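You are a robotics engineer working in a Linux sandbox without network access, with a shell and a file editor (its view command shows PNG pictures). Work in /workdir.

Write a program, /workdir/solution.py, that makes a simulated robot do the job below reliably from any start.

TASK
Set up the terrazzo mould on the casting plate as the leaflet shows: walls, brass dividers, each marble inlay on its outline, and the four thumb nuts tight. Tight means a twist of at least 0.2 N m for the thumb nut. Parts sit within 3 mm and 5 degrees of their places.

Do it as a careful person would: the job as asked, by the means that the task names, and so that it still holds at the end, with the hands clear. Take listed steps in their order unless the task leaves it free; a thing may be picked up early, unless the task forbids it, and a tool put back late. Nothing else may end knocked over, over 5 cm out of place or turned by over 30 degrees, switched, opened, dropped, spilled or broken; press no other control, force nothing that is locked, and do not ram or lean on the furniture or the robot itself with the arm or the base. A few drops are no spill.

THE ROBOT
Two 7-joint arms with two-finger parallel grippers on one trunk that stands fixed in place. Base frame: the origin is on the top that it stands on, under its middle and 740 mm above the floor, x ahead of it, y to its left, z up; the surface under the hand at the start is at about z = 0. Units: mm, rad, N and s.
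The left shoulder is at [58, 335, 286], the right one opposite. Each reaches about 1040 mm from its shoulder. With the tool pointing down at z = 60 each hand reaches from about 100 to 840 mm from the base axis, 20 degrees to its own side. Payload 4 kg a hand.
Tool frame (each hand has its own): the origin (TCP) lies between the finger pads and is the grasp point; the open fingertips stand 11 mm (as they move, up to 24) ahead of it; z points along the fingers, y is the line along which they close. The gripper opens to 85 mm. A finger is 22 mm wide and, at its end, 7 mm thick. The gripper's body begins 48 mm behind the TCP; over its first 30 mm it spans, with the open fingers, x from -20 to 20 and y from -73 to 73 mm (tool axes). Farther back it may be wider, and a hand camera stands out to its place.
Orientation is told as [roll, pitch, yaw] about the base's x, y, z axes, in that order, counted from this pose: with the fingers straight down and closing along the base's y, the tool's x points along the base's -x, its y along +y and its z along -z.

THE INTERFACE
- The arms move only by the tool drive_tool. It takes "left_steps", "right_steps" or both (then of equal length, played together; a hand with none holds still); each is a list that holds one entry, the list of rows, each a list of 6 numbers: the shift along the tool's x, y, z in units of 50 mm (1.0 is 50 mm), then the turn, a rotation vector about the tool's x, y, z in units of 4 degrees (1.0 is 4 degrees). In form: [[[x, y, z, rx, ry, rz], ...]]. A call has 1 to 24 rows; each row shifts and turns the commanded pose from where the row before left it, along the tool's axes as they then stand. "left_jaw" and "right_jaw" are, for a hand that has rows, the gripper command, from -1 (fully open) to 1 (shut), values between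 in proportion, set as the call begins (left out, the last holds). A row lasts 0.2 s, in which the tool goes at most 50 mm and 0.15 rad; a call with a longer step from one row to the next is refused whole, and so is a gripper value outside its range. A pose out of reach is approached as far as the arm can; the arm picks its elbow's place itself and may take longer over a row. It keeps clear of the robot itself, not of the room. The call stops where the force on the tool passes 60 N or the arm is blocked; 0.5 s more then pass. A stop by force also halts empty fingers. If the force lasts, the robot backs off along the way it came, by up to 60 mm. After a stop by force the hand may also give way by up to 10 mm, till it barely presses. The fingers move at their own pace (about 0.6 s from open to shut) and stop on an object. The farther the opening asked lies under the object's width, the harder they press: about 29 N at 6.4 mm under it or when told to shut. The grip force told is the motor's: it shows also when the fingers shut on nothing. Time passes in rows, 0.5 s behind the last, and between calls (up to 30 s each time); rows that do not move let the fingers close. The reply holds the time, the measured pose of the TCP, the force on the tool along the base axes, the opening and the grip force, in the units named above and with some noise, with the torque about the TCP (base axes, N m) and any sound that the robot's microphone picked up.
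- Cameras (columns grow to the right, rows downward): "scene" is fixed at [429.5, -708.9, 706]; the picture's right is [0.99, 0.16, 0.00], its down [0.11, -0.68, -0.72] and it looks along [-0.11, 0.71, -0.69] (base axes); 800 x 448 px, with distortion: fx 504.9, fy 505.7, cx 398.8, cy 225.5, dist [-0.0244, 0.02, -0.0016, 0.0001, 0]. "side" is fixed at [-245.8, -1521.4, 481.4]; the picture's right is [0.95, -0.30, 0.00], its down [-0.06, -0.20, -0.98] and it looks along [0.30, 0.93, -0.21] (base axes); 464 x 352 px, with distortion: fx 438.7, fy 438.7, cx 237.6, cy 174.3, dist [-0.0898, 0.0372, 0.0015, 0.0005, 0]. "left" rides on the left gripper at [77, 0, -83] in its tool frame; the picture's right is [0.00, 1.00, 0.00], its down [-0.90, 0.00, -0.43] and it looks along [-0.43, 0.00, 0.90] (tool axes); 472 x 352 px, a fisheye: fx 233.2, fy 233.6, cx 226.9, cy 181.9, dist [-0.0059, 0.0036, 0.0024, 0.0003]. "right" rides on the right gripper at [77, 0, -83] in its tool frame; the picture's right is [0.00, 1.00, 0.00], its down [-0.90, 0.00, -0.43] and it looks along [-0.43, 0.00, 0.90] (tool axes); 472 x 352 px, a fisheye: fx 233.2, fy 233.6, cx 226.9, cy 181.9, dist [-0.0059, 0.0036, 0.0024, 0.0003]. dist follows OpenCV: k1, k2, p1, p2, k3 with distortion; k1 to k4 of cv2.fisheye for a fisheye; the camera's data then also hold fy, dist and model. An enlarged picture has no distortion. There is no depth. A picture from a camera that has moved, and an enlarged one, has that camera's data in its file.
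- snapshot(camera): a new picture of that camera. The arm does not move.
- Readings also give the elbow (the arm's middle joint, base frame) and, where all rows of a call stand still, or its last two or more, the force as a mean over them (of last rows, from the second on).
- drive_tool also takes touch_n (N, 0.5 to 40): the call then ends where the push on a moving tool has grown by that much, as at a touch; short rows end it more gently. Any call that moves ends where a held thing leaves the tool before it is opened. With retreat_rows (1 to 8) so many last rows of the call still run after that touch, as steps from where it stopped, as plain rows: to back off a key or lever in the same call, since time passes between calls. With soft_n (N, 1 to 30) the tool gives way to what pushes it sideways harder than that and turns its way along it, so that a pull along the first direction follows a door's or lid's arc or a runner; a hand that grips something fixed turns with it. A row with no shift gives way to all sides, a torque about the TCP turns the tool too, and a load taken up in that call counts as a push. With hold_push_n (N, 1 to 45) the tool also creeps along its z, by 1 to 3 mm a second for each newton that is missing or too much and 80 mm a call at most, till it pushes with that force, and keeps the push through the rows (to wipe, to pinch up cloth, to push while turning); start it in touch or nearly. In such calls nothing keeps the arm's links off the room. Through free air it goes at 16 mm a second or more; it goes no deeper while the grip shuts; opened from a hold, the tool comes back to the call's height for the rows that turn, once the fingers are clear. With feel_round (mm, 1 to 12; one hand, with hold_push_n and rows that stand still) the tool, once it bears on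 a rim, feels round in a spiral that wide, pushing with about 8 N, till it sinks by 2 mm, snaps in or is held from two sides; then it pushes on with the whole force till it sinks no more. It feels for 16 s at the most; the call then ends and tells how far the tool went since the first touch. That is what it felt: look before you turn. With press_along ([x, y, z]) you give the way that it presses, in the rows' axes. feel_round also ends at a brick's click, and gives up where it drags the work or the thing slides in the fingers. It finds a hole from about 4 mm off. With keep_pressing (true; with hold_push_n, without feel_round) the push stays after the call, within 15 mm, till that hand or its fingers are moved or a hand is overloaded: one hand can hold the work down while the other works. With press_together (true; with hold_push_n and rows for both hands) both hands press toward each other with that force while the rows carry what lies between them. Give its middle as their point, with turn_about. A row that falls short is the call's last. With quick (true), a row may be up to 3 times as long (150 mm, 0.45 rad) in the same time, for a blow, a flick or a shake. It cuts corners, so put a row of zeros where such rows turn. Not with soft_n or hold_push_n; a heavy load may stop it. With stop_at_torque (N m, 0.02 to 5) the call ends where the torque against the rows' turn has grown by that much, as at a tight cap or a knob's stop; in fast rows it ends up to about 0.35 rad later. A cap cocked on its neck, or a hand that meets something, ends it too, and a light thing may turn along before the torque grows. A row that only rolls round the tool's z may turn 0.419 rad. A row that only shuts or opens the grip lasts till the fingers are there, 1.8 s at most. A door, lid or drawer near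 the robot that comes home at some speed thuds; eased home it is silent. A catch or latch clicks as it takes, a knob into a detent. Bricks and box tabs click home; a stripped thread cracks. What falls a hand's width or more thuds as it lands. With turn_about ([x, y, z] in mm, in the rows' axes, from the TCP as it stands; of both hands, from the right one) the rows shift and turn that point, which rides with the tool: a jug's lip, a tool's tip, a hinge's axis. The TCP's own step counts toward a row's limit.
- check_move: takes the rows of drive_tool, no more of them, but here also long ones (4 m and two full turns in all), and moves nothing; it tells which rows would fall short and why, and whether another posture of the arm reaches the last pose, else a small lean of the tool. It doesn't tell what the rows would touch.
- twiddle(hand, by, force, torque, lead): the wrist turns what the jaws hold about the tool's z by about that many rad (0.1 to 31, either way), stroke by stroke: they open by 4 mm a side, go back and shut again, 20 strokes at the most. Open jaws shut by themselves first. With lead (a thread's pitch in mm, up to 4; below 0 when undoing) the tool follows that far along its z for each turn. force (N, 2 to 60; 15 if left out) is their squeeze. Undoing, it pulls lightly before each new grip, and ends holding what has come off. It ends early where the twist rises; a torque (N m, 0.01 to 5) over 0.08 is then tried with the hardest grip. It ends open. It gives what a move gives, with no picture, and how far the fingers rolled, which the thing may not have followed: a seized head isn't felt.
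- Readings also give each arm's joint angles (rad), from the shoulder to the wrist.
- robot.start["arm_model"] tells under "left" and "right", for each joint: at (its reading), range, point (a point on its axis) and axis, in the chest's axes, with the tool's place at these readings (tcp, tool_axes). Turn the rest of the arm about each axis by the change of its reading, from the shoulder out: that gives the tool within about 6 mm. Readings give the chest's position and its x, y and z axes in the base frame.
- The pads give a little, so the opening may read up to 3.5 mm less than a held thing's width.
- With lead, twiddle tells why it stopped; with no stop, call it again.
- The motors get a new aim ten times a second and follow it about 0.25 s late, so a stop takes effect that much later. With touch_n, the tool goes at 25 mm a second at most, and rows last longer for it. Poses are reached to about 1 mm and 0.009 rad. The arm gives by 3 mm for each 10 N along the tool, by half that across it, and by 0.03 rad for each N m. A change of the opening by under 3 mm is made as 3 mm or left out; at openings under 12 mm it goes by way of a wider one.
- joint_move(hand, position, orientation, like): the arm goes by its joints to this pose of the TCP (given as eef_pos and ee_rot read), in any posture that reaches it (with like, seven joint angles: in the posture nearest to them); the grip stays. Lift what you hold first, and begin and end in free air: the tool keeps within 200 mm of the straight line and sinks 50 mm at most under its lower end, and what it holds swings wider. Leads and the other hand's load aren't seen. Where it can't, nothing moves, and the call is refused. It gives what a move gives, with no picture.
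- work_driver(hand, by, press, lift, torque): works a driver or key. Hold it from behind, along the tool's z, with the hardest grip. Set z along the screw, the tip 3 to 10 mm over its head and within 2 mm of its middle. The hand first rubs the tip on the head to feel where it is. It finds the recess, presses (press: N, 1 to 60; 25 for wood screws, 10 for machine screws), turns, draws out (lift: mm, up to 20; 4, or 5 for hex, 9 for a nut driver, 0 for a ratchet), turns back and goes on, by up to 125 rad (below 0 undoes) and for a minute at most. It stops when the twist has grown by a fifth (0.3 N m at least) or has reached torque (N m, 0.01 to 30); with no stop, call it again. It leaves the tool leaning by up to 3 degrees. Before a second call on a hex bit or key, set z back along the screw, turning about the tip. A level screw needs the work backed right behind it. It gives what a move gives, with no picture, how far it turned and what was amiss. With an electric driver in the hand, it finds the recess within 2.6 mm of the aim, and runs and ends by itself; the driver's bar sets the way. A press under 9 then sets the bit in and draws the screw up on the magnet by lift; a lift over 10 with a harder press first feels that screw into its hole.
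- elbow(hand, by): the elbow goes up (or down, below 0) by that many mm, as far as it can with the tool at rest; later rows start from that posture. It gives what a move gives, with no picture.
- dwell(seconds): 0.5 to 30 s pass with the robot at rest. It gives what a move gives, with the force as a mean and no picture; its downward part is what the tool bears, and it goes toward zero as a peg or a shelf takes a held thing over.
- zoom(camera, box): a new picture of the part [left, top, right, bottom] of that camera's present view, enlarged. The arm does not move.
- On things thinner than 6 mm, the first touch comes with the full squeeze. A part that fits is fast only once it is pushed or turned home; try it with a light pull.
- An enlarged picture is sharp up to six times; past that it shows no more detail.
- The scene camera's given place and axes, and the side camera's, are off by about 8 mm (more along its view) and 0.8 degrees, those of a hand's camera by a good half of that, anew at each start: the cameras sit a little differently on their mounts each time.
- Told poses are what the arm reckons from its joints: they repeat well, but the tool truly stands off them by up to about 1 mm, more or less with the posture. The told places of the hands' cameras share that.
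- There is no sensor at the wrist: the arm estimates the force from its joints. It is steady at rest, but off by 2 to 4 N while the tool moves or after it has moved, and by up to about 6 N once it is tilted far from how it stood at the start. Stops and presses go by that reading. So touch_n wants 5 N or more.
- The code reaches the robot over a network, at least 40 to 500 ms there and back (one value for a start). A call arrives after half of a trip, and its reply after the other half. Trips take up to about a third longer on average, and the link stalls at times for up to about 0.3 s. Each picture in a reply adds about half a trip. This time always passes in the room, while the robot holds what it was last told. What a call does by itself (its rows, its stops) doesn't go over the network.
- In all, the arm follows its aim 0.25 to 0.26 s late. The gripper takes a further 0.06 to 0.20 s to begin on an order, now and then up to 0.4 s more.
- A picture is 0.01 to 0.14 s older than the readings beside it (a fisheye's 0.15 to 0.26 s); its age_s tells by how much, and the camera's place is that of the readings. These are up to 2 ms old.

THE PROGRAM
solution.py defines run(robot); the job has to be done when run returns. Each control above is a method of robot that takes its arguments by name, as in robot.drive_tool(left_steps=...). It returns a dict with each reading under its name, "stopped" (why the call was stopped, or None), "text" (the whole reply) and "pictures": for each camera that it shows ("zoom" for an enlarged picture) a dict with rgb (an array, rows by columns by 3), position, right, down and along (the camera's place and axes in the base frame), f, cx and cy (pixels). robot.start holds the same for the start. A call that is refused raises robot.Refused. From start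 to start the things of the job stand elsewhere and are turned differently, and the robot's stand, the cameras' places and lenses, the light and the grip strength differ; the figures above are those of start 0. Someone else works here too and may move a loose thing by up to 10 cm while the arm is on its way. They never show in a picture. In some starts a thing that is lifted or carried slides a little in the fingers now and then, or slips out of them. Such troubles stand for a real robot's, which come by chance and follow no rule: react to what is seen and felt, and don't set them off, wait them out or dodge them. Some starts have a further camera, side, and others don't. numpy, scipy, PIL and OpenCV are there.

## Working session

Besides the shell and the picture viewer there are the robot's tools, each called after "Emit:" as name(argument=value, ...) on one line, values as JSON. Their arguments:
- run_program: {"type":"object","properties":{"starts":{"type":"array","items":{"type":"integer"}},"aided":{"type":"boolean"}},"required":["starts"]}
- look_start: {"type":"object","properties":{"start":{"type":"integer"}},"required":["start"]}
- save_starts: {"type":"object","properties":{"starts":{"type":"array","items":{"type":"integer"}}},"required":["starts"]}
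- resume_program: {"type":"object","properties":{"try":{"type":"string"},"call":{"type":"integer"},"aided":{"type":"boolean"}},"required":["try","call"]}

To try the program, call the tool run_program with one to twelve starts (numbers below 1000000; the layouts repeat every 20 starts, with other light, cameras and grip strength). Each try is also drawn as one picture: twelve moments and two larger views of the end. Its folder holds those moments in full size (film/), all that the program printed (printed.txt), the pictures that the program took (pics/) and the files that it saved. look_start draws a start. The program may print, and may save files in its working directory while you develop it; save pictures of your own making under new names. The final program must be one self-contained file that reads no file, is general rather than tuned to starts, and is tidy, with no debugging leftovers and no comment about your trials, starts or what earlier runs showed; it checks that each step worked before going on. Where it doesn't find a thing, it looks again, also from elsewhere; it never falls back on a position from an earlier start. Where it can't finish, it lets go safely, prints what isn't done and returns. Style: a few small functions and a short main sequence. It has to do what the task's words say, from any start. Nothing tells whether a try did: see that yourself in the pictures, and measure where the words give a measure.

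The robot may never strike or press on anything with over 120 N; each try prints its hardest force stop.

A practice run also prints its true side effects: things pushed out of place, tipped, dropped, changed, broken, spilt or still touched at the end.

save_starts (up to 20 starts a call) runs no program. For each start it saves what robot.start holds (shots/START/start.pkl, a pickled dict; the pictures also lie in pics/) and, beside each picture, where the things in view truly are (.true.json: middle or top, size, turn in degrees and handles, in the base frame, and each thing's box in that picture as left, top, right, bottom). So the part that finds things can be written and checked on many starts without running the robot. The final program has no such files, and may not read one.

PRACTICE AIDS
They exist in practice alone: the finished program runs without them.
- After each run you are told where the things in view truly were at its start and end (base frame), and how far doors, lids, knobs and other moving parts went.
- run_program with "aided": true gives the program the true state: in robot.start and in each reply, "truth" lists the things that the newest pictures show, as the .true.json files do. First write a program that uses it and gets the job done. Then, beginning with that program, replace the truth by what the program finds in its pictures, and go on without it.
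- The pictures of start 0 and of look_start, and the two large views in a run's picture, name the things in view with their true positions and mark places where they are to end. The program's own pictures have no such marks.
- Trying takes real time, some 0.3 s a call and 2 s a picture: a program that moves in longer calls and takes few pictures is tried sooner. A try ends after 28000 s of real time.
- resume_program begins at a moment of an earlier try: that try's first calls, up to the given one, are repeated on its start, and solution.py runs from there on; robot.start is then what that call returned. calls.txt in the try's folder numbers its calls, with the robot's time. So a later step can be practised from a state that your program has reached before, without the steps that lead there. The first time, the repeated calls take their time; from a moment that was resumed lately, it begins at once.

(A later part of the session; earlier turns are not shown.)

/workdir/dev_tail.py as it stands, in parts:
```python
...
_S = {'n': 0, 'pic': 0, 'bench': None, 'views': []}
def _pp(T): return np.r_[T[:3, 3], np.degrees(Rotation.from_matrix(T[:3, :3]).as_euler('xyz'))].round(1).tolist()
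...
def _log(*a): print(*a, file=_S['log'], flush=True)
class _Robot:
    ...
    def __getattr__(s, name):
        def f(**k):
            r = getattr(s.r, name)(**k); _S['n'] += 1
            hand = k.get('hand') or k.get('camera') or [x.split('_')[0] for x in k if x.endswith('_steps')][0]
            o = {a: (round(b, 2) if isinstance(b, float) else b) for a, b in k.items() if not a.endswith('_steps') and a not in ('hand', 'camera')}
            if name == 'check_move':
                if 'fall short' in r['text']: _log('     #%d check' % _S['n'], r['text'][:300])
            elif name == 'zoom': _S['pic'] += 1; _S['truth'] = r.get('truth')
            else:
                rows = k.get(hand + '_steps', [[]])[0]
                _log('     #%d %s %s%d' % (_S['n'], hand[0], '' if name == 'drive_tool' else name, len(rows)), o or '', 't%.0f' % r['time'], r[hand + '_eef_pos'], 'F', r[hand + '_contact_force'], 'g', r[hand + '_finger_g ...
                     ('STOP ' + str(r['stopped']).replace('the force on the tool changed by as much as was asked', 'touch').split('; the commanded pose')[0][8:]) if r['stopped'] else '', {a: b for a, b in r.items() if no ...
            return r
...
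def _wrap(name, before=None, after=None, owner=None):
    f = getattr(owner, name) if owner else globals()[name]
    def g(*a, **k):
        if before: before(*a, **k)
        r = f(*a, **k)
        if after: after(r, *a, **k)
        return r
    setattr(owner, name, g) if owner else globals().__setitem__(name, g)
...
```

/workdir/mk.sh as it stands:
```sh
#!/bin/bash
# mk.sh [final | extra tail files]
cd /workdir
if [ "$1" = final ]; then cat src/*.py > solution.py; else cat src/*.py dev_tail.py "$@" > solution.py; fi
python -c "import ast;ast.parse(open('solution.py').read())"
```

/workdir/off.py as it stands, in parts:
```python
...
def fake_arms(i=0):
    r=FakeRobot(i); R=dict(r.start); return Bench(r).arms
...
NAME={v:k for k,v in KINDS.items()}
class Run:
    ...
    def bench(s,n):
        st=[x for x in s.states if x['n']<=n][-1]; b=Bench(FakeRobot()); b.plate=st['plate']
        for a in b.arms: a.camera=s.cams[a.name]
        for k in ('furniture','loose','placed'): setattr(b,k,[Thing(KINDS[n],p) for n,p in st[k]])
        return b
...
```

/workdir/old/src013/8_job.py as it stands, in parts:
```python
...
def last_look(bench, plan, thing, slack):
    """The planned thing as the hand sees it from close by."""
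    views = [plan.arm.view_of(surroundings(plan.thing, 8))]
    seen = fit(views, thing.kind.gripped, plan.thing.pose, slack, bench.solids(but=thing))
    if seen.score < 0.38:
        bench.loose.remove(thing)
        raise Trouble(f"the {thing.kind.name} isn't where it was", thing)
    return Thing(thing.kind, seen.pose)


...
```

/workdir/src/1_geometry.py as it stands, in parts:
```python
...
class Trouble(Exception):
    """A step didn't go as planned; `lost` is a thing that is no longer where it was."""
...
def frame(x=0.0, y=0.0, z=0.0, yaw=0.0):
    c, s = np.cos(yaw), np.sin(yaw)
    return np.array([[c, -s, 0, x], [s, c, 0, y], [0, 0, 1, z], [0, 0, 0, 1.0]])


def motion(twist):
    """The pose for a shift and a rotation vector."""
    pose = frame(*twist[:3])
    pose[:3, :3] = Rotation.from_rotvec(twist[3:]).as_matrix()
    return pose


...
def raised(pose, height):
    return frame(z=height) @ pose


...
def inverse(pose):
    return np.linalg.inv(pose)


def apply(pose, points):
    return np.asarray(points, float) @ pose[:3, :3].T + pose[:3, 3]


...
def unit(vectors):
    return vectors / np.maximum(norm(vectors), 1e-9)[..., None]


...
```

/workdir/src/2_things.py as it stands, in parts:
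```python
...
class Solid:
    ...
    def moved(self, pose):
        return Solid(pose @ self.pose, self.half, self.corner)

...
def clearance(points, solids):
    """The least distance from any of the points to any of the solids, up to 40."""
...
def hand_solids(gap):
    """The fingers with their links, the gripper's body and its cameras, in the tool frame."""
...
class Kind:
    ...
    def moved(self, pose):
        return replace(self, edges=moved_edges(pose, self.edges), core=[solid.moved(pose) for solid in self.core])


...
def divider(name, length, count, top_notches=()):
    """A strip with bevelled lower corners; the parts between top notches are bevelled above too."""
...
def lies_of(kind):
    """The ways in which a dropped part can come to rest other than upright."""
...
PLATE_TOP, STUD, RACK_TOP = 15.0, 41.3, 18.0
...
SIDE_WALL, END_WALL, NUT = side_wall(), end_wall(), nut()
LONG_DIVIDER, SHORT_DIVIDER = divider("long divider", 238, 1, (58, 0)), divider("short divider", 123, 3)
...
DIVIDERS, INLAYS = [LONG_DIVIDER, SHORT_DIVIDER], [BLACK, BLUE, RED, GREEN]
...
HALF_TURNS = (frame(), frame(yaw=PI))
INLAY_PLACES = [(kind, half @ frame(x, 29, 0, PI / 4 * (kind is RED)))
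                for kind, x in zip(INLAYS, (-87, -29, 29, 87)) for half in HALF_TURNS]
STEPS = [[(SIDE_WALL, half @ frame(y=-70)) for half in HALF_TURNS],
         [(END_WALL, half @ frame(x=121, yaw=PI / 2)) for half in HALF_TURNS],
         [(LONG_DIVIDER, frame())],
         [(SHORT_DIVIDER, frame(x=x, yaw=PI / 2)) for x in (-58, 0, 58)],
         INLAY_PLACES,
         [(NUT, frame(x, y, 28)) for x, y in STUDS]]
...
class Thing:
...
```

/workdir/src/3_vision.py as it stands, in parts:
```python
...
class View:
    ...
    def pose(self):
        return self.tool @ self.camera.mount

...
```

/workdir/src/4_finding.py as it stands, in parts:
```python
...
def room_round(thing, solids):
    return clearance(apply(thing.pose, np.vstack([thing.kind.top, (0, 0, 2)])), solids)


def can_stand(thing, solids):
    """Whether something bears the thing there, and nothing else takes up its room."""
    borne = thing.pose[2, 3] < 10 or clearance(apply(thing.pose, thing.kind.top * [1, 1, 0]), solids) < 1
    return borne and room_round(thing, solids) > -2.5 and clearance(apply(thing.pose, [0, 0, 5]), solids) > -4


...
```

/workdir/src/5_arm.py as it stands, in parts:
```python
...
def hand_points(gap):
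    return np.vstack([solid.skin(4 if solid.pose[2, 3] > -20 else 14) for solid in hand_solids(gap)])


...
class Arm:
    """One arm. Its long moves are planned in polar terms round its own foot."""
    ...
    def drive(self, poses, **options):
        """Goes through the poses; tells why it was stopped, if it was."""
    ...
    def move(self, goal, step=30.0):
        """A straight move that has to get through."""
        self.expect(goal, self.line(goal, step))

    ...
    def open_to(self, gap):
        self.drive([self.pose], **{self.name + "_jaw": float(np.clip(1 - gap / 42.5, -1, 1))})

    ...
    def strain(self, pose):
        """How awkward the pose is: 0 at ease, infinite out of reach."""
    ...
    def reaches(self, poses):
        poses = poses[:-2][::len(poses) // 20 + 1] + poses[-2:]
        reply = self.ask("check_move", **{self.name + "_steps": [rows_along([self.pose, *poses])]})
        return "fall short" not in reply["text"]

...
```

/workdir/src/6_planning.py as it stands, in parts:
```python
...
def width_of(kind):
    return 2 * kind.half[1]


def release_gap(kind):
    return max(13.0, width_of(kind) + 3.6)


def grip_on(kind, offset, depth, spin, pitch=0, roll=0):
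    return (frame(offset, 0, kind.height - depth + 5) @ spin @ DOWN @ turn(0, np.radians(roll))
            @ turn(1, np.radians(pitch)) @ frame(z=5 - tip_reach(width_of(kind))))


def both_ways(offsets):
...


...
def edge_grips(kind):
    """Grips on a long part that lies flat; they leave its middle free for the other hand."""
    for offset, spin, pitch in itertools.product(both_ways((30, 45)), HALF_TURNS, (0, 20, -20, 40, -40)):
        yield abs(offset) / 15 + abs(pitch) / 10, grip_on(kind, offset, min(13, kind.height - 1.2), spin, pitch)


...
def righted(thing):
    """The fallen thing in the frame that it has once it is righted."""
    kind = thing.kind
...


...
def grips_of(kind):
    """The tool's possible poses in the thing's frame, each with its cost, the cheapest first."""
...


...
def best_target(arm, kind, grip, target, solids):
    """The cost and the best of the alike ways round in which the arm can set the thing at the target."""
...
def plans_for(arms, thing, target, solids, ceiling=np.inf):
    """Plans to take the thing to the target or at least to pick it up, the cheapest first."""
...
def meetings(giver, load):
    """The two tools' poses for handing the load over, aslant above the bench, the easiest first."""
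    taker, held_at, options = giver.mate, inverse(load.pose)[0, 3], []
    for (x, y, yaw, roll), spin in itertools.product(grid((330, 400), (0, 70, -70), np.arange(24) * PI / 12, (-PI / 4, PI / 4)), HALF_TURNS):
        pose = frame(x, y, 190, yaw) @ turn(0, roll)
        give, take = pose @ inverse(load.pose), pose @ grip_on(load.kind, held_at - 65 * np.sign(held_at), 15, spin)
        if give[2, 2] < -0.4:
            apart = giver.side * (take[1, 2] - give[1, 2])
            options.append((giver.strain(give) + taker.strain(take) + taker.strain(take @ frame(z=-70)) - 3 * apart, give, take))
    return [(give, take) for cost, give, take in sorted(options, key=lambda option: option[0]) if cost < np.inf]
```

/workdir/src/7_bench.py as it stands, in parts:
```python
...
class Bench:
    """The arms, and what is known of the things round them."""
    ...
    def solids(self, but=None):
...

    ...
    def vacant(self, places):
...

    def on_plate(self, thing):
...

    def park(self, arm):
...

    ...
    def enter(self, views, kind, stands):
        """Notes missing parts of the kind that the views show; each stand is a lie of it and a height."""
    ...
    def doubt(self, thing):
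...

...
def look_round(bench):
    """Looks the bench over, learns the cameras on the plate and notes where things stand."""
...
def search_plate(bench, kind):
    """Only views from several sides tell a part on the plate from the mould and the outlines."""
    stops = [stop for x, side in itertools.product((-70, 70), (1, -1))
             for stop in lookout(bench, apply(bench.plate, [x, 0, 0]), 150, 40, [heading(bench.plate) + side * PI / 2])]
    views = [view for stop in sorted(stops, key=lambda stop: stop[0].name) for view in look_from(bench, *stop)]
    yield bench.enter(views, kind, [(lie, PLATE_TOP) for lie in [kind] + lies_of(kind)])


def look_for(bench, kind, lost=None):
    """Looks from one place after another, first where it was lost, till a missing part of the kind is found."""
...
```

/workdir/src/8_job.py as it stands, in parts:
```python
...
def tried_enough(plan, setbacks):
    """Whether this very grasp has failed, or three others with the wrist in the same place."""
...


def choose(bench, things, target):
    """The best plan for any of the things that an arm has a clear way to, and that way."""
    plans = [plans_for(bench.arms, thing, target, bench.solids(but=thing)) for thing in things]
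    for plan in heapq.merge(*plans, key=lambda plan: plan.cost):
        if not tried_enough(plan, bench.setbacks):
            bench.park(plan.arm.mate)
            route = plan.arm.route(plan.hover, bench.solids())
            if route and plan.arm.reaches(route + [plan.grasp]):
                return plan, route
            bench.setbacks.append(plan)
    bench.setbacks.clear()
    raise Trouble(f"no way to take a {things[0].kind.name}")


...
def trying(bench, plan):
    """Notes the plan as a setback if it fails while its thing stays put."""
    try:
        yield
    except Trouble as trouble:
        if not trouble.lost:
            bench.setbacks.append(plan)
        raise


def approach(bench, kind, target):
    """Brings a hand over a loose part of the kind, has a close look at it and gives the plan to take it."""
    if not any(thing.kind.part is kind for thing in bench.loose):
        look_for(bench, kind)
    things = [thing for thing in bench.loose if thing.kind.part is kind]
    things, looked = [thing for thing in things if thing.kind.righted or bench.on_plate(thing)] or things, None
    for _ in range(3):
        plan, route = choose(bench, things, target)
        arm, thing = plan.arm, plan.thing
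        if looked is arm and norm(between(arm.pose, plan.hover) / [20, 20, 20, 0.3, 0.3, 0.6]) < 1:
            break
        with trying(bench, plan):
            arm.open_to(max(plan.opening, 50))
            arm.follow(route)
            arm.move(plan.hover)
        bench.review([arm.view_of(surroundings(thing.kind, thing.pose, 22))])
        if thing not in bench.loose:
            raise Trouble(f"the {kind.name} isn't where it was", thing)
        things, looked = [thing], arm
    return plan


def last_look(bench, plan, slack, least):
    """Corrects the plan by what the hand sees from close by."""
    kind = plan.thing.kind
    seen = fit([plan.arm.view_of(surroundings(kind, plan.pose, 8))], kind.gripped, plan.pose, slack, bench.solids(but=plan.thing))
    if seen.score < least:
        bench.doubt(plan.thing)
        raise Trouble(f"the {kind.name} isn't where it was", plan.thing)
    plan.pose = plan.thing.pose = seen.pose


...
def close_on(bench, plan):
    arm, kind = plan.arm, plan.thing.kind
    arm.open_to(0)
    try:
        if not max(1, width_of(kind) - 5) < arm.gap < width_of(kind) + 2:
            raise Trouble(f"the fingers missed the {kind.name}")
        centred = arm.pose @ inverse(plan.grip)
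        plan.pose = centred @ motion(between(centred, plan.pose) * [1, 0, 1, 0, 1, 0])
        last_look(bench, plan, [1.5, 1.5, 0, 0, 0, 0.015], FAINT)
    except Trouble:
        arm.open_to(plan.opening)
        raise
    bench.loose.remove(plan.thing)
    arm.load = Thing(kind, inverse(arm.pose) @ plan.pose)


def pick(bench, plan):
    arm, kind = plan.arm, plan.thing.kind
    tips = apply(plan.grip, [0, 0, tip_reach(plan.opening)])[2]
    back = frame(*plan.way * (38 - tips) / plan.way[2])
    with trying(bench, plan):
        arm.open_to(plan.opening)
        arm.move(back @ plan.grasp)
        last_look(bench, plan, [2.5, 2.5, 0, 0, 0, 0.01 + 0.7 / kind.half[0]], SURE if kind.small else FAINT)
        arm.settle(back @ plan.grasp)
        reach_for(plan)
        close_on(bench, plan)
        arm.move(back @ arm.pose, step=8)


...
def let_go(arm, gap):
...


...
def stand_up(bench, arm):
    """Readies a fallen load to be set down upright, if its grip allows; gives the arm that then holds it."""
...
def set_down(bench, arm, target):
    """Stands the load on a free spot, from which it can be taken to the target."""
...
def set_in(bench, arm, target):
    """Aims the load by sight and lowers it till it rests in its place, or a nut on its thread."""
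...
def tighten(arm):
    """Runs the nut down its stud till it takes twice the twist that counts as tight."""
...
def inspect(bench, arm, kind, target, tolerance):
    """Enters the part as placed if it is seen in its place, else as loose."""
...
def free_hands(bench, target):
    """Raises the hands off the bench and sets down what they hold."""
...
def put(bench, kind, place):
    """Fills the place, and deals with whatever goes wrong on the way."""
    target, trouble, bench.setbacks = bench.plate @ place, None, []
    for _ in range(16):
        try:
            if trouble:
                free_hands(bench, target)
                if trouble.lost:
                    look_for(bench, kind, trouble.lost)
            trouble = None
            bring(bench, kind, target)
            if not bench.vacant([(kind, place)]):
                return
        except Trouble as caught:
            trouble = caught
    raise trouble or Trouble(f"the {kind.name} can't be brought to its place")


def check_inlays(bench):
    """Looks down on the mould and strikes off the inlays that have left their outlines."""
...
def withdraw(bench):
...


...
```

View /workdir/v/a.png

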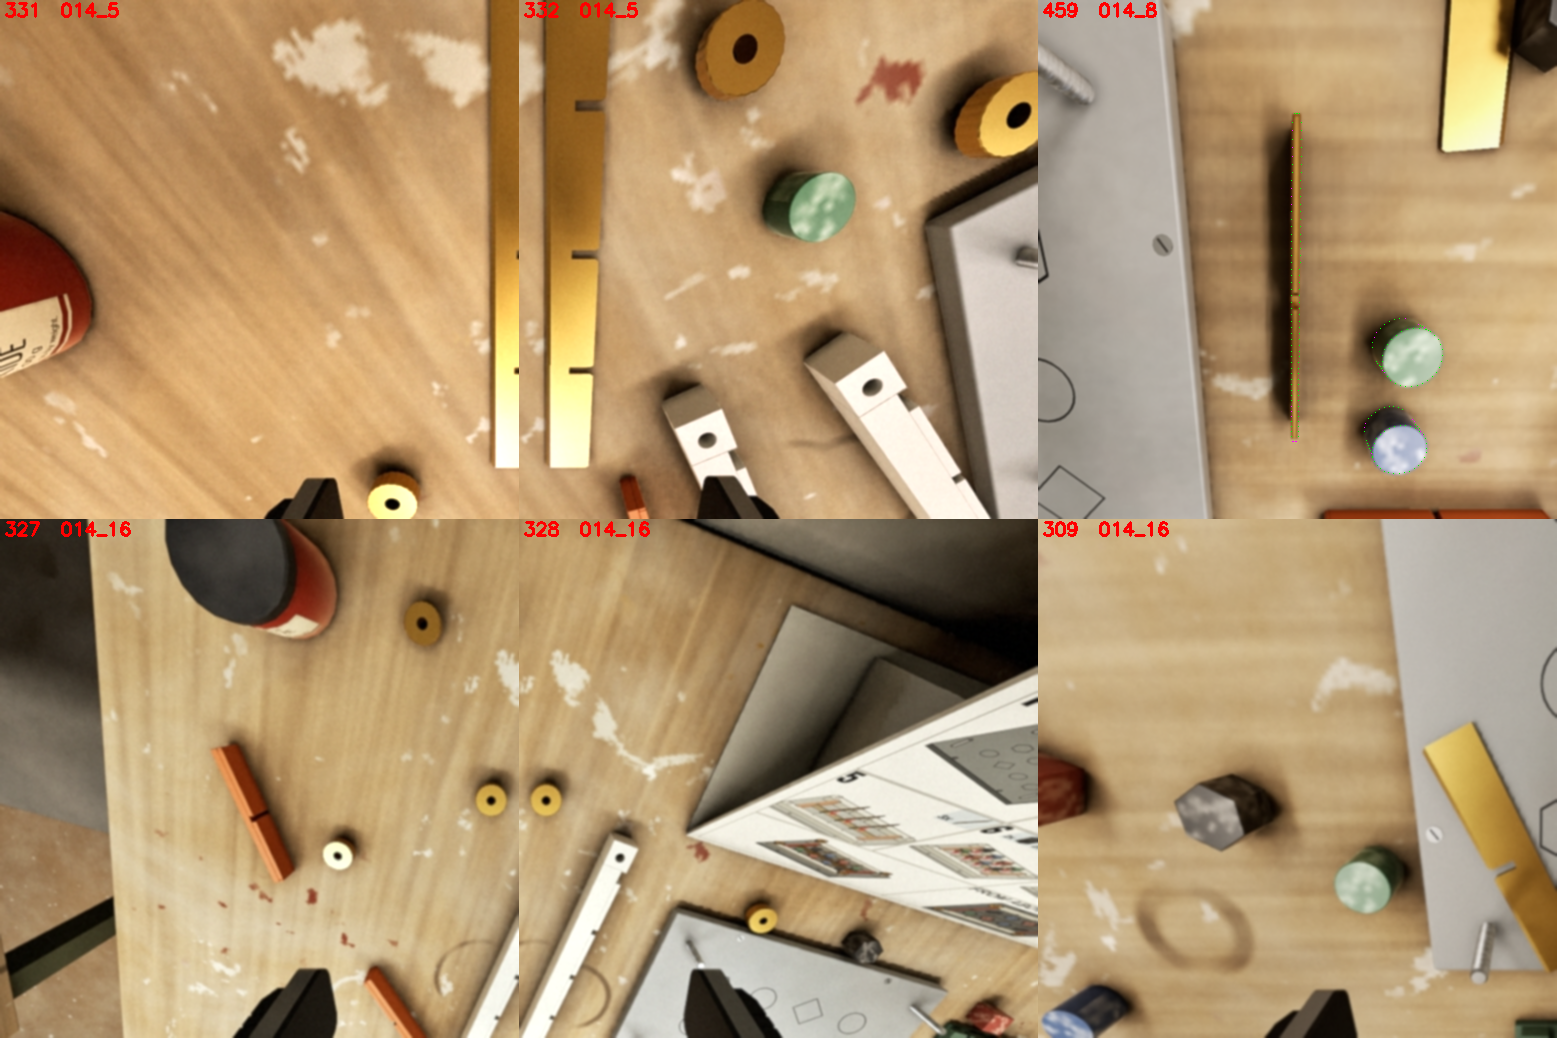

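```bash
cd /workdir && python - <<'E'
def sub(p,a,b):
    p='/workdir/'+p; s=open(p).read(); assert s.count(a)==1,(p,a,s.count(a)); open(p,'w').write(s.replace(a,b))
sub('src/4_finding.py','borne = thing.pose[2, 3] < 10 or','borne = thing.pose[2, 3] < 1 or')
sub('src/6_planning.py','''    """Grips on a long part that lies flat; they leave its middle free for the other hand."""
    for offset, spin, pitch in itertools.product(both_ways((30, 45)), HALF_TURNS, (0, 20, -20, 40, -40)):
        yield abs(offset) / 15 + abs(pitch) / 10, grip_on(kind, offset, min(13, kind.height - 1.2), spin, pitch)
''','''    """Grips on a long part that lies flat. They lean outward: only a finger's corner gets a hold on a divider."""
    for offset, spin, pitch in itertools.product(both_ways((4, 15, 30, 45)), HALF_TURNS, both_ways((12, 25))):
        grip = grip_on(kind, offset, min(13, kind.height), spin, pitch)
        if grip[0, 2] * offset < 0:
            lowest = apply(grip, hand_points(width_of(kind)))[:, 2].min()
            yield abs(offset) / 15 + abs(pitch) / 10, raised(grip, max(0, 1.2 - lowest))
''')
sub('src/6_planning.py','''    taker, held_at, options = giver.mate, inverse(load.pose)[0, 3], []
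''','''    taker, held_at, options = giver.mate, inverse(load.pose)[0, 3], []
    offset = -np.sign(held_at) * np.clip(62 - abs(held_at), 0, load.kind.half[0] - 14)
''')
sub('src/6_planning.py','grip_on(load.kind, held_at - 65 * np.sign(held_at), 15, spin)','grip_on(load.kind, offset, 11, spin)')
sub('src/7_bench.py','''    yield bench.enter(views, kind, [(lie, PLATE_TOP) for lie in [kind] + lies_of(kind)])''',
'''    floors = PLATE_TOP + np.array([0, LONG_DIVIDER.height, SIDE_WALL.height])
    yield bench.enter(views, kind, list(itertools.product([kind] + lies_of(kind), floors)))''')
sub('src/8_job.py','''    """The best plan for any of the things that an arm has a clear way to, and that way."""
    plans = [plans_for(bench.arms, thing, target, bench.solids(but=thing)) for thing in things]
    for plan in heapq.merge(*plans, key=lambda plan: plan.cost):
        if not tried_enough(plan, bench.setbacks):
            bench.park(plan.arm.mate)
            route = plan.arm.route(plan.hover, bench.solids())
            if route and plan.arm.reaches(route + [plan.grasp]):
                return plan, route
            bench.setbacks.append(plan)
''','''    """The best plan that an arm has a clear way to, and that way: for one of the things, else for what hems them in."""
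    neighbours = [other for other in bench.loose if other not in things and other.kind not in DIVIDERS
                  and any(room_round(thing, other.solids) < 30 for thing in things)]
    for choice in (things, neighbours):
        plans = [plans_for(bench.arms, thing, target, bench.solids(but=thing)) for thing in choice]
        for plan in heapq.merge(*plans, key=lambda plan: plan.cost):
            if not tried_enough(plan, bench.setbacks):
                bench.park(plan.arm.mate)
                route = plan.arm.route(plan.hover, bench.solids())
                if route and plan.arm.reaches(route + [plan.grasp]):
                    return plan, route
                bench.setbacks.append(plan)
''')
sub('src/8_job.py','''    """Notes the plan as a setback if it fails while its thing stays put."""
    try:
        yield
    except Trouble as trouble:
        if not trouble.lost:
            bench.setbacks.append(plan)
        raise
''','''    """Notes the plan as a setback if it fails."""
    try:
        yield
    except Trouble:
        bench.setbacks.append(plan)
        raise
''')
sub('src/8_job.py','''            raise Trouble(f"the {kind.name} isn't where it was", thing)''','''            raise Trouble(f"the {thing.kind.name} isn't where it was", thing)''')
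sub('src/8_job.py','''            raise Trouble(f"the fingers missed the {kind.name}")''','''            bench.doubt(plan.thing)
            raise Trouble(f"the fingers missed the {kind.name}", plan.thing)''')
sub('src/8_job.py','''    pick(bench, plan)
    if plan.target is None:
        return set_down(bench, stand_up(bench, plan.arm), target)
    with trying(bench, plan):
        set_in(bench, plan.arm, plan.target)
    if kind is NUT:
        tighten(plan.arm)
    let_go(plan.arm, release_gap(kind))
    inspect(bench, plan.arm, kind, plan.target, 2.0 if kind in INLAYS else 2.8)
''','''    pick(bench, plan)
    arm, end = stand_up(bench, plan.arm), plan.target
    if arm is not plan.arm:
        _, end = best_target(arm, kind, inverse(arm.load.pose), target, bench.solids())
    if end is None or arm.load.kind is not kind:
        return set_down(bench, arm, target)
    with trying(bench, plan):
        set_in(bench, arm, end)
    if kind is NUT:
        tighten(arm)
    let_go(arm, release_gap(kind))
    inspect(bench, arm, kind, end, 2.0 if kind in INLAYS else 2.8)
''')
sub('src/8_job.py','look_for(bench, kind, trouble.lost)','look_for(bench, trouble.lost.kind.part, trouble.lost)')
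sub('dev_tail.py',"'g', r[hand + '_finger_gap'],","'g', r[hand + '_finger_gap'], ('LOWELBOW %s' % r[hand + '_elbow']) if r[hand + '_elbow'][2] < 260 else '',")
sub('dev_tail.py',"and 'stopped in' not in a","and 'stopped in' not in a and 'so far' not in a")
E
cat > t54.py <<'E'
from off import *
arms=fake_arms(0); L,R=arms; L.mate,R.mate=R,L
for part in (SHORT_DIVIDER,LONG_DIVIDER,END_WALL,SIDE_WALL):
  for k in lies_of(part):
    out=[]
    for c,g in grips_of(k)[:16:2]:
        load=righted(Thing(k,inverse(g))); ms=meetings(R,load)
        if not ms: out.append('none'); continue
        give,take=ms[0]; w=width_of(load.kind)
        d=min(clearance(apply(take@frame(z=z),hand_points(gap)),[s.moved(give) for s in hand_solids(width_of(k)+20)]) for z in (0,-30) for gap in (w,w+24))
        out.append('%.0f/%.0f:%d,%.0f'%(g[0,3],(inverse(give@load.pose)@take)[0,3],len(ms),d))
    print(NAME[k],len(grips_of(k)),out)
E
python t54.py
```

```text
short divider/0 32 ['-8/48:106,25', '8/-47:103,25', '-19/43:105,31', '19/-43:103,31', '-12/48:95,25', '12/-47:109,25', '-34/28:105,31', '34/-28:106,31']
long divider/0 32 ['-8/54:105,31', '8/-54:103,31', '-19/43:105,31', '19/-43:103,31', '-12/50:93,28', '12/-50:109,28', '-34/28:105,31', '34/-28:106,31']
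end wall/0 32 ['-8/47:102,25', '8/-48:102,25', '-19/43:101,32', '19/-43:104,32', '-12/47:97,26', '12/-48:101,26', '-34/28:101,32', '34/-28:101,32']
end wall/1 32 ['-8/48:106,25', '8/-48:105,25', '-19/43:107,32', '19/-43:105,32', '-12/48:96,26', '12/-47:109,26', '-34/28:104,32', '34/-28:107,32']
side wall/0 32 ['-8/54:101,31', '8/-54:101,31', '-19/43:101,31', '19/-43:104,31', '-12/50:97,29', '12/-50:100,29', '-34/28:101,31', '34/-28:101,31']
side wall/1 32 ['-8/54:105,31', '8/-54:104,31', '-19/43:107,31', '19/-43:105,31', '-12/50:97,29', '12/-50:109,29', '-34/28:104,31', '34/-28:107,31']
```

```bash
cd /workdir && sed -i 's/np.clip(62 - abs(held_at), 0, load.kind.half\[0\] - 14)/np.clip(62 - abs(held_at), 0, load.kind.half[0] - 21)/' src/6_planning.py && python t54.py | head -3 && cat > inject_tail.py <<'E'
_rng = np.random.default_rng()
_P = {SIDE_WALL: .1, END_WALL: .15, LONG_DIVIDER: .3, SHORT_DIVIDER: .25, NUT: .45}
def _picked(r, b, plan): _S['drop'] = not _S.get('dropped') and _rng.random() < _P.get(plan.thing.kind, .25)
_wrap('pick', after=_picked)
_wrap('put', lambda *a: _S.update(dropped=False))
_follow0 = Arm.follow
def _follow(arm, route):
    if not (arm.load and route and _S.pop('drop', False)): return _follow0(arm, route)
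    i = _rng.integers(len(route)); _S['dropped'] = True; k = arm.load.kind
    tilt = motion(np.r_[0, 0, 0, unit(_rng.normal(size=2)) * [1, 1 if k.small else .1] * _rng.uniform(.1, .6), 0])
    pose = raised(route[i], 8) @ tilt
    if clearance(apply(pose, hand_points(45)), _S['bench'].solids()) < 4 or arm.strain(pose) > 3: pose = route[i]
    arm.drive(route[:i + 1]); arm.move(pose)
    lost, arm.load = arm.held, None; _log('DROP', k.name, _pp(lost.pose), 'on plate' if _S['bench'].on_plate(lost) else '')
    arm.open_to(arm.gap + 12); arm.open_to(0)
    raise Trouble('dropped', lost)
Arm.follow = _follow
def _main(robot):
    b = Bench(robot); look_round(b)
    for step in STEPS:
        for kind, place in step:
            try: put(b, kind, place)
            except (Trouble, KeyboardInterrupt) as t:
                _log('PUT FAILED', kind.name, t); _S.pop('failed', None)
                if not kind.small: return withdraw(b)
                with contextlib.suppress(Trouble): free_hands(b, b.plate)
        if step is INLAY_PLACES: check_inlays(b)
    check_inlays(b); _log('VACANT', len(b.vacant(sum(STEPS, [])))); withdraw(b)
E
./mk.sh inject_tail.py
```

```text
short divider/0 32 ['-8/41:107,19', '8/-40:103,19', '-19/41:105,29', '19/-40:103,29', '-12/41:96,20', '12/-40:109,20', '-34/28:105,31', '34/-28:106,31']
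long divider/0 32 ['-8/54:105,31', '8/-54:103,31', '-19/43:105,31', '19/-43:103,31', '-12/50:93,28', '12/-50:109,28', '-34/28:105,31', '34/-28:106,31']
end wall/0 32 ['-8/40:102,19', '8/-40:105,19', '-19/40:101,29', '19/-40:105,29', '-12/40:97,20', '12/-40:104,20', '-34/28:101,32', '34/-28:101,32']
```

Emit:
run_program(starts=[0,1,2,3,4,6,9,18], aided=true)

```text
start 0: the program ran to its end; ended at 565 s after 262 calls; force stops 0; side effects: none; picture: runs/017_start0/film.png
truly, at the start (base frame, mm): side wall middle [379.0, 230.0, 14.0], turned -179.0 degrees; end wall middle [374.0, 435.0, 14.0], turned 167.0 degrees; side wall middle [389.0, 295.0, 14.0], turned -179.0 degrees; end wall middle [188.0, 465.0, 14.0], turned 68.0 degrees; long divider middle [369.0, -230.0, 18.0], turned 0.0 degrees; short divider middle [385.0, -270.0, 18.0], turned 0.0 degrees; short divider middle [385.0, -310.0, 18.0], turned 0.0 degrees; short divider middle [385.0, -350.0, 18.0], turned 0.0 degrees; round inlay middle [91.0, 84.0, 12.0], turned -120.0 degrees; round inlay middle [196.0, 297.0, 12.0], turned -168.0 degrees; square inlay middle [220.0, -1.0, 12.0], turned -170.0 degrees; square inlay middle [476.0, -180.0, 12.0], turned 85.0 degrees; round inlay middle [246.0, -281.0, 12.0], turned 109.0 degrees; round inlay middle [534.0, 166.0, 12.0], turned 52.0 degrees; hexagon inlay middle [145.0, -132.0, 12.0], turned 134.0 degrees; hexagon inlay middle [161.0, 132.0, 12.0], turned -43.0 degrees
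truly, at the end (base frame, mm): side wall middle [455.0, 0.0, 29.0], turned 90.0 degrees; end wall middle [384.0, -121.0, 29.0], turned 0.0 degrees; side wall middle [315.0, 0.0, 29.0], turned -90.0 degrees; end wall middle [385.0, 122.0, 29.0], turned -180.0 degrees; long divider middle [384.0, -1.0, 27.0], turned 90.0 degrees; short divider middle [385.0, -270.0, 18.0], turned 0.0 degrees; short divider middle [385.0, -310.0, 18.0], turned 0.0 degrees; short divider middle [385.0, -350.0, 18.0], turned 0.0 degrees; round inlay middle [91.0, 84.0, 12.0], turned -120.0 degrees; round inlay middle [196.0, 297.0, 12.0], turned -168.0 degrees; square inlay middle [220.0, -1.0, 12.0], turned -170.0 degrees; square inlay middle [476.0, -180.0, 12.0], turned 85.0 degrees; round inlay middle [246.0, -281.0, 12.0], turned 109.0 degrees; round inlay middle [534.0, 166.0, 12.0], turned 52.0 degrees; hexagon inlay middle [145.0, -132.0, 12.0], turned 134.0 degrees; hexagon inlay middle [161.0, 132.0, 12.0], turned -43.0 degrees

start 1: the program ran to its end; ended at 709 s after 358 calls; force stops 0; side effects: none; picture: runs/017_start1/film.png
truly, at the start (base frame, mm): side wall middle [372.0, 234.0, 14.0], turned 178.0 degrees; end wall middle [499.0, 127.0, 14.0], turned 98.0 degrees; side wall middle [383.0, 299.0, 14.0], turned 179.0 degrees; end wall middle [528.0, 448.0, 14.0], turned 91.0 degrees; long divider middle [337.0, -202.0, 12.0], turned 17.0 degrees; short divider middle [385.0, -270.0, 18.0], turned 0.0 degrees; short divider middle [385.0, -310.0, 18.0], turned 0.0 degrees; short divider middle [385.0, -350.0, 18.0], turned 0.0 degrees; round inlay middle [201.0, -314.0, 12.0], turned -75.0 degrees; round inlay middle [146.0,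 -142.0, 12.0], turned 48.0 degrees; square inlay middle [262.0, -290.0, 12.0], turned 8.0 degrees; square inlay middle [382.0, -473.0, 12.0], turned -56.0 degrees; round inlay middle [107.0, 13.0, 12.0], turned -172.0 degrees; round inlay middle [180.0, -30.0, 12.0], turned -170.0 degrees; hexagon inlay middle [205.0, 361.0, 12.0], turned -38.0 degrees; hexagon inlay middle [167.0, 97.0, 12.0], turned 15.0 degrees
truly, at the end (base frame, mm): side wall middle [456.0, 0.0, 29.0], turned 90.0 degrees; end wall middle [385.0, 121.0, 29.0], turned 180.0 degrees; side wall middle [315.0, 1.0, 29.0], turned -90.0 degrees; end wall middle [384.0, -122.0, 29.0], turned 0.0 degrees; long divider middle [384.0, 0.0, 27.0], turned 90.0 degrees; short divider middle [385.0, 1.0, 27.0], turned 0.0 degrees; short divider middle [385.0, 58.0, 27.0], turned -180.0 degrees; short divider middle [459.0, -319.0, 12.0], turned 47.0 degrees; round inlay middle [201.0, -314.0, 12.0], turned -75.0 degrees; round inlay middle [146.0, -142.0, 12.0], turned 48.0 degrees; square inlay middle [262.0, -290.0, 12.0], turned 8.0 degrees; square inlay middle [382.0, -473.0, 12.0], turned -56.0 degrees; round inlay middle [107.0, 13.0, 12.0], turned -172.0 degrees; round inlay middle [180.0, -30.0, 12.0], turned -170.0 degrees; hexagon inlay middle [205.0, 361.0, 12.0], turned -38.0 degrees; hexagon inlay middle [167.0, 97.0, 12.0], turned 15.0 degrees

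start 2: the program ran to its end; ended at 690 s after 258 calls; force stops 0; side effects: none; picture: runs/017_start2/film.png
truly, at the start (base frame, mm): side wall middle [354.0, 13.0, 14.0], turned -177.0 degrees; end wall middle [254.0, 160.0, 14.0], turned -161.0 degrees; side wall middle [345.0, 96.0, 14.0], turned -178.0 degrees; end wall middle [410.0, 342.0, 14.0], turned 63.0 degrees; long divider middle [385.0, -430.0, 18.0], turned 0.0 degrees; short divider middle [385.0, -470.0, 18.0], turned 0.0 degrees; short divider middle [385.0, -510.0, 18.0], turned 0.0 degrees; short divider middle [385.0, -550.0, 18.0], turned 0.0 degrees; round inlay middle [477.0, -393.0, 12.0], turned -109.0 degrees; round inlay middle [194.0, -158.0, 12.0], turned -114.0 degrees; square inlay middle [149.0, -426.0, 12.0], turned 139.0 degrees; square inlay middle [239.0, -310.0, 12.0], turned -79.0 degrees; round inlay middle [339.0, -384.0, 12.0], turned 126.0 degrees; round inlay middle [111.0, -247.0, 12.0], turned -92.0 degrees; hexagon inlay middle [142.0, -19.0, 12.0], turned -18.0 degrees; hexagon inlay middle [49.0, -431.0, 12.0], turned 7.0 degrees
truly, at the end (base frame, mm): side wall middle [316.0, -200.0, 29.0], turned -90.0 degrees; end wall middle [386.0, -322.0, 29.0], turned 0.0 degrees; side wall middle [456.0, -200.0, 29.0], turned 90.0 degrees; end wall middle [386.0, -80.0, 29.0], turned 180.0 degrees; long divider middle [418.0, -382.0, 29.0], turned -54.0 degrees; short divider middle [385.0, -470.0, 18.0], turned 0.0 degrees; short divider middle [385.0, -510.0, 18.0], turned 0.0 degrees; short divider middle [385.0, -550.0, 18.0], turned 0.0 degrees; round inlay middle [476.0, -394.0, 12.0], turned -109.0 degrees; round inlay middle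 [194.0, -158.0, 12.0], turned -114.0 degrees; square inlay middle [149.0, -426.0, 12.0], turned 139.0 degrees; square inlay middle [239.0, -310.0, 12.0], turned -79.0 degrees; round inlay middle [339.0, -384.0, 12.0], turned 126.0 degrees; round inlay middle [111.0, -247.0, 12.0], turned -92.0 degrees; hexagon inlay middle [142.0, -19.0, 12.0], turned -18.0 degrees; hexagon inlay middle [49.0, -431.0, 12.0], turned 7.0 degrees

start 3: the program ran to its end; ended at 2866 s after 1066 calls; force stops 0; side effects: none; picture: runs/017_start3/film.png
truly, at the start (base frame, mm): side wall middle [344.0, 142.0, 14.0], turned 180.0 degrees; end wall middle [335.0, 245.0, 14.0], turned 180.0 degrees; side wall middle [387.0, 194.0, 14.0], turned -176.0 degrees; end wall middle [283.0, 361.0, 14.0], turned 82.0 degrees; long divider middle [371.0, -286.0, 12.0], turned 9.0 degrees; short divider middle [385.0, -370.0, 18.0], turned 0.0 degrees; short divider middle [385.0, -410.0, 18.0], turned 0.0 degrees; short divider middle [385.0, -450.0, 18.0], turned 0.0 degrees; round inlay middle [167.0, -34.0, 12.0], turned 47.0 degrees; round inlay middle [102.0, -90.0, 12.0], turned 48.0 degrees; square inlay middle [255.0, -375.0, 12.0], turned 177.0 degrees; square inlay middle [177.0, 44.0, 12.0], turned -74.0 degrees; round inlay middle [213.0, -172.0, 12.0], turned 53.0 degrees; round inlay middle [155.0, 136.0, 12.0], turned 131.0 degrees; hexagon inlay middle [256.0, 69.0, 12.0], turned 117.0 degrees; hexagon inlay middle [510.0, -171.0, 12.0], turned 88.0 degrees
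truly, at the end (base frame, mm): side wall middle [314.0, -100.0, 29.0], turned -90.0 degrees; end wall middle [385.0, -221.0, 29.0], turned 0.0 degrees; side wall middle [456.0, -100.0, 29.0], turned 90.0 degrees; end wall middle [386.0, 21.0, 29.0], turned 180.0 degrees; long divider middle [385.0, -100.0, 27.0], turned -90.0 degrees; short divider middle [385.0, -42.0, 27.0], turned 0.0 degrees; short divider middle [385.0, -101.0, 27.0], turned 0.0 degrees; short divider middle [385.0, -158.0, 27.0], turned 0.0 degrees; round inlay middle [414.0, -187.0, 27.0], turned 2.0 degrees; round inlay middle [356.0, -13.0, 27.0], turned 3.0 degrees; square inlay middle [240.0, -240.0, 12.0], turned -30.0 degrees; square inlay middle [414.0, -129.0, 27.0], turned -136.0 degrees; round inlay middle [213.0, -172.0, 12.0], turned 53.0 degrees; round inlay middle [352.0, -81.0, 27.0], turned 168.0 degrees; hexagon inlay middle [356.0, -187.0, 27.0], turned 90.0 degrees; hexagon inlay middle [414.0, -13.0, 27.0], turned 150.0 degrees

start 4: the program ran to its end; ended at 365 s after 132 calls; force stops 0; side effects: none; picture: runs/017_start4/film.png
truly, at the start (base frame, mm): side wall middle [365.0, 110.0, 14.0], turned 171.0 degrees; end wall middle [348.0, 431.0, 14.0], turned 47.0 degrees; side wall middle [266.0, 189.0, 14.0], turned -178.0 degrees; end wall middle [215.0, 322.0, 14.0], turned 1.0 degrees; long divider middle [378.0, -299.0, 12.0], turned 0.0 degrees; short divider middle [385.0, -370.0, 18.0], turned 0.0 degrees; short divider middle [385.0, -410.0, 18.0], turned 0.0 degrees; short divider middle [385.0, -450.0, 18.0], turned 0.0 degrees; round inlay middle [285.0, -422.0, 12.0], turned 75.0 degrees; round inlay middle [327.0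, 254.0, 12.0], turned 88.0 degrees; square inlay middle [215.0, 15.0, 12.0], turned 124.0 degrees; square inlay middle [201.0, -134.0, 12.0], turned -17.0 degrees; round inlay middle [267.0, -156.0, 12.0], turned -1.0 degrees; round inlay middle [97.0, -136.0, 12.0], turned -6.0 degrees; hexagon inlay middle [205.0, -56.0, 12.0], turned 76.0 degrees; hexagon inlay middle [247.0, -337.0, 12.0], turned 73.0 degrees
truly, at the end (base frame, mm): side wall middle [315.0, -100.0, 29.0], turned -90.0 degrees; end wall middle [348.0, 431.0, 14.0], turned 47.0 degrees; side wall middle [460.0, -53.0, 27.0], turned 122.0 degrees; end wall middle [215.0, 322.0, 14.0], turned 1.0 degrees; long divider middle [378.0, -299.0, 12.0], turned 0.0 degrees; short divider middle [385.0, -370.0, 18.0], turned 0.0 degrees; short divider middle [385.0, -410.0, 18.0], turned 0.0 degrees; short divider middle [385.0, -450.0, 18.0], turned 0.0 degrees; round inlay middle [285.0, -422.0, 12.0], turned 75.0 degrees; round inlay middle [327.0, 254.0, 12.0], turned 88.0 degrees; square inlay middle [215.0, 15.0, 12.0], turned 124.0 degrees; square inlay middle [201.0, -134.0, 12.0], turned -17.0 degrees; round inlay middle [267.0, -156.0, 12.0], turned -1.0 degrees; round inlay middle [97.0, -136.0, 12.0], turned -6.0 degrees; hexagon inlay middle [205.0, -56.0, 12.0], turned 76.0 degrees; hexagon inlay middle [247.0, -337.0, 12.0], turned 73.0 degrees

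start 6: the program ran to its end; ended at 390 s after 169 calls; force stops 0; side effects: none; picture: runs/017_start6/film.png
truly, at the start (base frame, mm): side wall middle [248.0, 181.0, 14.0], turned -1.0 degrees; end wall middle [372.0, 441.0, 14.0], turned -66.0 degrees; side wall middle [376.0, 248.0, 14.0], turned 180.0 degrees; end wall middle [228.0, 441.0, 14.0], turned -7.0 degrees; long divider middle [377.0, -203.0, 12.0], turned -1.0 degrees; short divider middle [385.0, -270.0, 18.0], turned 0.0 degrees; short divider middle [385.0, -310.0, 18.0], turned 0.0 degrees; short divider middle [385.0, -350.0, 18.0], turned 0.0 degrees; round inlay middle [303.0, -411.0, 12.0], turned -95.0 degrees; round inlay middle [212.0, 366.0, 12.0], turned 176.0 degrees; square inlay middle [502.0, 148.0, 12.0], turned -3.0 degrees; square inlay middle [203.0, 15.0, 12.0], turned 121.0 degrees; round inlay middle [518.0, -154.0, 12.0], turned -27.0 degrees; round inlay middle [514.0, -56.0, 12.0], turned -112.0 degrees; hexagon inlay middle [170.0, 91.0, 12.0], turned 66.0 degrees; hexagon inlay middle [117.0, -210.0, 12.0], turned 6.0 degrees
truly, at the end (base frame, mm): side wall middle [315.0, 0.0, 29.0], turned -90.0 degrees; end wall middle [479.0, 167.0, 24.0], turned -82.0 degrees; side wall middle [455.0, -1.0, 29.0], turned 90.0 degrees; end wall middle [228.0, 441.0, 14.0], turned -7.0 degrees; long divider middle [377.0, -203.0, 12.0], turned -1.0 degrees; short divider middle [385.0, -270.0, 18.0], turned 0.0 degrees; short divider middle [385.0, -310.0, 18.0], turned 0.0 degrees; short divider middle [385.0, -350.0, 18.0], turned 0.0 degrees; round inlay middle [303.0, -411.0, 12.0], turned -95.0 degrees; round inlay middle [212.0, 366.0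, 12.0], turned 176.0 degrees; square inlay middle [502.0, 148.0, 12.0], turned -3.0 degrees; square inlay middle [203.0, 15.0, 12.0], turned 121.0 degrees; round inlay middle [518.0, -154.0, 12.0], turned -27.0 degrees; round inlay middle [514.0, -56.0, 12.0], turned -112.0 degrees; hexagon inlay middle [170.0, 91.0, 12.0], turned 66.0 degrees; hexagon inlay middle [117.0, -210.0, 12.0], turned 6.0 degrees

start 9: the program ran to its end; ended at 1491 s after 1030 calls; force stops 0; side effects: none; picture: runs/017_start9/film.png
truly, at the start (base frame, mm): side wall middle [388.0, 86.0, 14.0], turned 179.0 degrees; end wall middle [633.0, 188.0, 14.0], turned 107.0 degrees; side wall middle [270.0, 300.0, 14.0], turned -93.0 degrees; end wall middle [414.0, 383.0, 14.0], turned 74.0 degrees; long divider middle [385.0, -380.0, 18.0], turned 0.0 degrees; short divider middle [385.0, -420.0, 18.0], turned 0.0 degrees; short divider middle [385.0, -460.0, 18.0], turned 0.0 degrees; short divider middle [385.0, -500.0, 18.0], turned 0.0 degrees; round inlay middle [171.0, -164.0, 12.0], turned -60.0 degrees; round inlay middle [385.0, 272.0, 12.0], turned -38.0 degrees; square inlay middle [327.0, 152.0, 12.0], turned -157.0 degrees; square inlay middle [417.0, -331.0, 12.0], turned -95.0 degrees; round inlay middle [219.0, -458.0, 12.0], turned -38.0 degrees; round inlay middle [498.0, -91.0, 12.0], turned -103.0 degrees; hexagon inlay middle [209.0, -8.0, 12.0], turned 57.0 degrees; hexagon inlay middle [257.0, -201.0, 12.0], turned 4.0 degrees
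truly, at the end (base frame, mm): side wall middle [314.0, -149.0, 29.0], turned -90.0 degrees; end wall middle [201.0, -280.0, 14.0], turned -60.0 degrees; side wall middle [456.0, -151.0, 29.0], turned 90.0 degrees; end wall middle [406.0, -246.0, 37.0], turned -20.0 degrees; long divider middle [385.0, -380.0, 18.0], turned 0.0 degrees; short divider middle [385.0, -420.0, 18.0], turned 0.0 degrees; short divider middle [385.0, -460.0, 18.0], turned 0.0 degrees; short divider middle [385.0, -500.0, 18.0], turned 0.0 degrees; round inlay middle [171.0, -164.0, 12.0], turned -60.0 degrees; round inlay middle [385.0, 272.0, 12.0], turned -38.0 degrees; square inlay middle [327.0, 152.0, 12.0], turned -157.0 degrees; square inlay middle [417.0, -331.0, 12.0], turned -95.0 degrees; round inlay middle [219.0, -458.0, 12.0], turned -38.0 degrees; round inlay middle [498.0, -91.0, 12.0], turned -103.0 degrees; hexagon inlay middle [209.0, -8.0, 12.0], turned 57.0 degrees; hexagon inlay middle [257.0, -201.0, 12.0], turned 4.0 degrees

start 18: the program ran to its end; ended at 618 s after 297 calls; force stops 0; side effects: none; picture: runs/017_start18/film.png
truly, at the start (base frame, mm): side wall middle [371.0, 76.0, 14.0], turned 178.0 degrees; end wall middle [219.0, 208.0, 14.0], turned 100.0 degrees; side wall middle [458.0, 155.0, 14.0], turned -175.0 degrees; end wall middle [514.0, 252.0, 14.0], turned 2.0 degrees; long divider middle [332.0, -335.0, 12.0], turned -3.0 degrees; short divider middle [385.0, -420.0, 18.0], turned 0.0 degrees; short divider middle [385.0, -460.0, 18.0], turned 0.0 degrees; short divider middle [385.0, -500.0, 18.0], turned 0.0 degrees; round inlay middle [220.0, -419.0, 12.0], turned 97.0 degrees; round inlay middle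 [179.0, -237.0, 12.0], turned 176.0 degrees; square inlay middle [156.0, -152.0, 12.0], turned -3.0 degrees; square inlay middle [259.0, -158.0, 12.0], turned 26.0 degrees; round inlay middle [509.0, -329.0, 12.0], turned 83.0 degrees; round inlay middle [178.0, -330.0, 12.0], turned 177.0 degrees; hexagon inlay middle [175.0, 95.0, 12.0], turned 49.0 degrees; hexagon inlay middle [153.0, 21.0, 12.0], turned 71.0 degrees
truly, at the end (base frame, mm): side wall middle [315.0, -150.0, 29.0], turned -90.0 degrees; end wall middle [219.0, 208.0, 14.0], turned 100.0 degrees; side wall middle [342.0, -101.0, 52.0], turned 16.0 degrees; end wall middle [514.0, 252.0, 14.0], turned 2.0 degrees; long divider middle [332.0, -335.0, 12.0], turned -3.0 degrees; short divider middle [385.0, -420.0, 18.0], turned 0.0 degrees; short divider middle [385.0, -460.0, 18.0], turned 0.0 degrees; short divider middle [385.0, -500.0, 18.0], turned 0.0 degrees; round inlay middle [220.0, -419.0, 12.0], turned 97.0 degrees; round inlay middle [179.0, -237.0, 12.0], turned 176.0 degrees; square inlay middle [156.0, -152.0, 12.0], turned -3.0 degrees; square inlay middle [259.0, -158.0, 12.0], turned 26.0 degrees; round inlay middle [509.0, -329.0, 12.0], turned 83.0 degrees; round inlay middle [178.0, -330.0, 12.0], turned 177.0 degrees; hexagon inlay middle [241.0, 41.0, 12.0], turned 59.0 degrees; hexagon inlay middle [153.0, 21.0, 12.0], turned 71.0 degrees
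```

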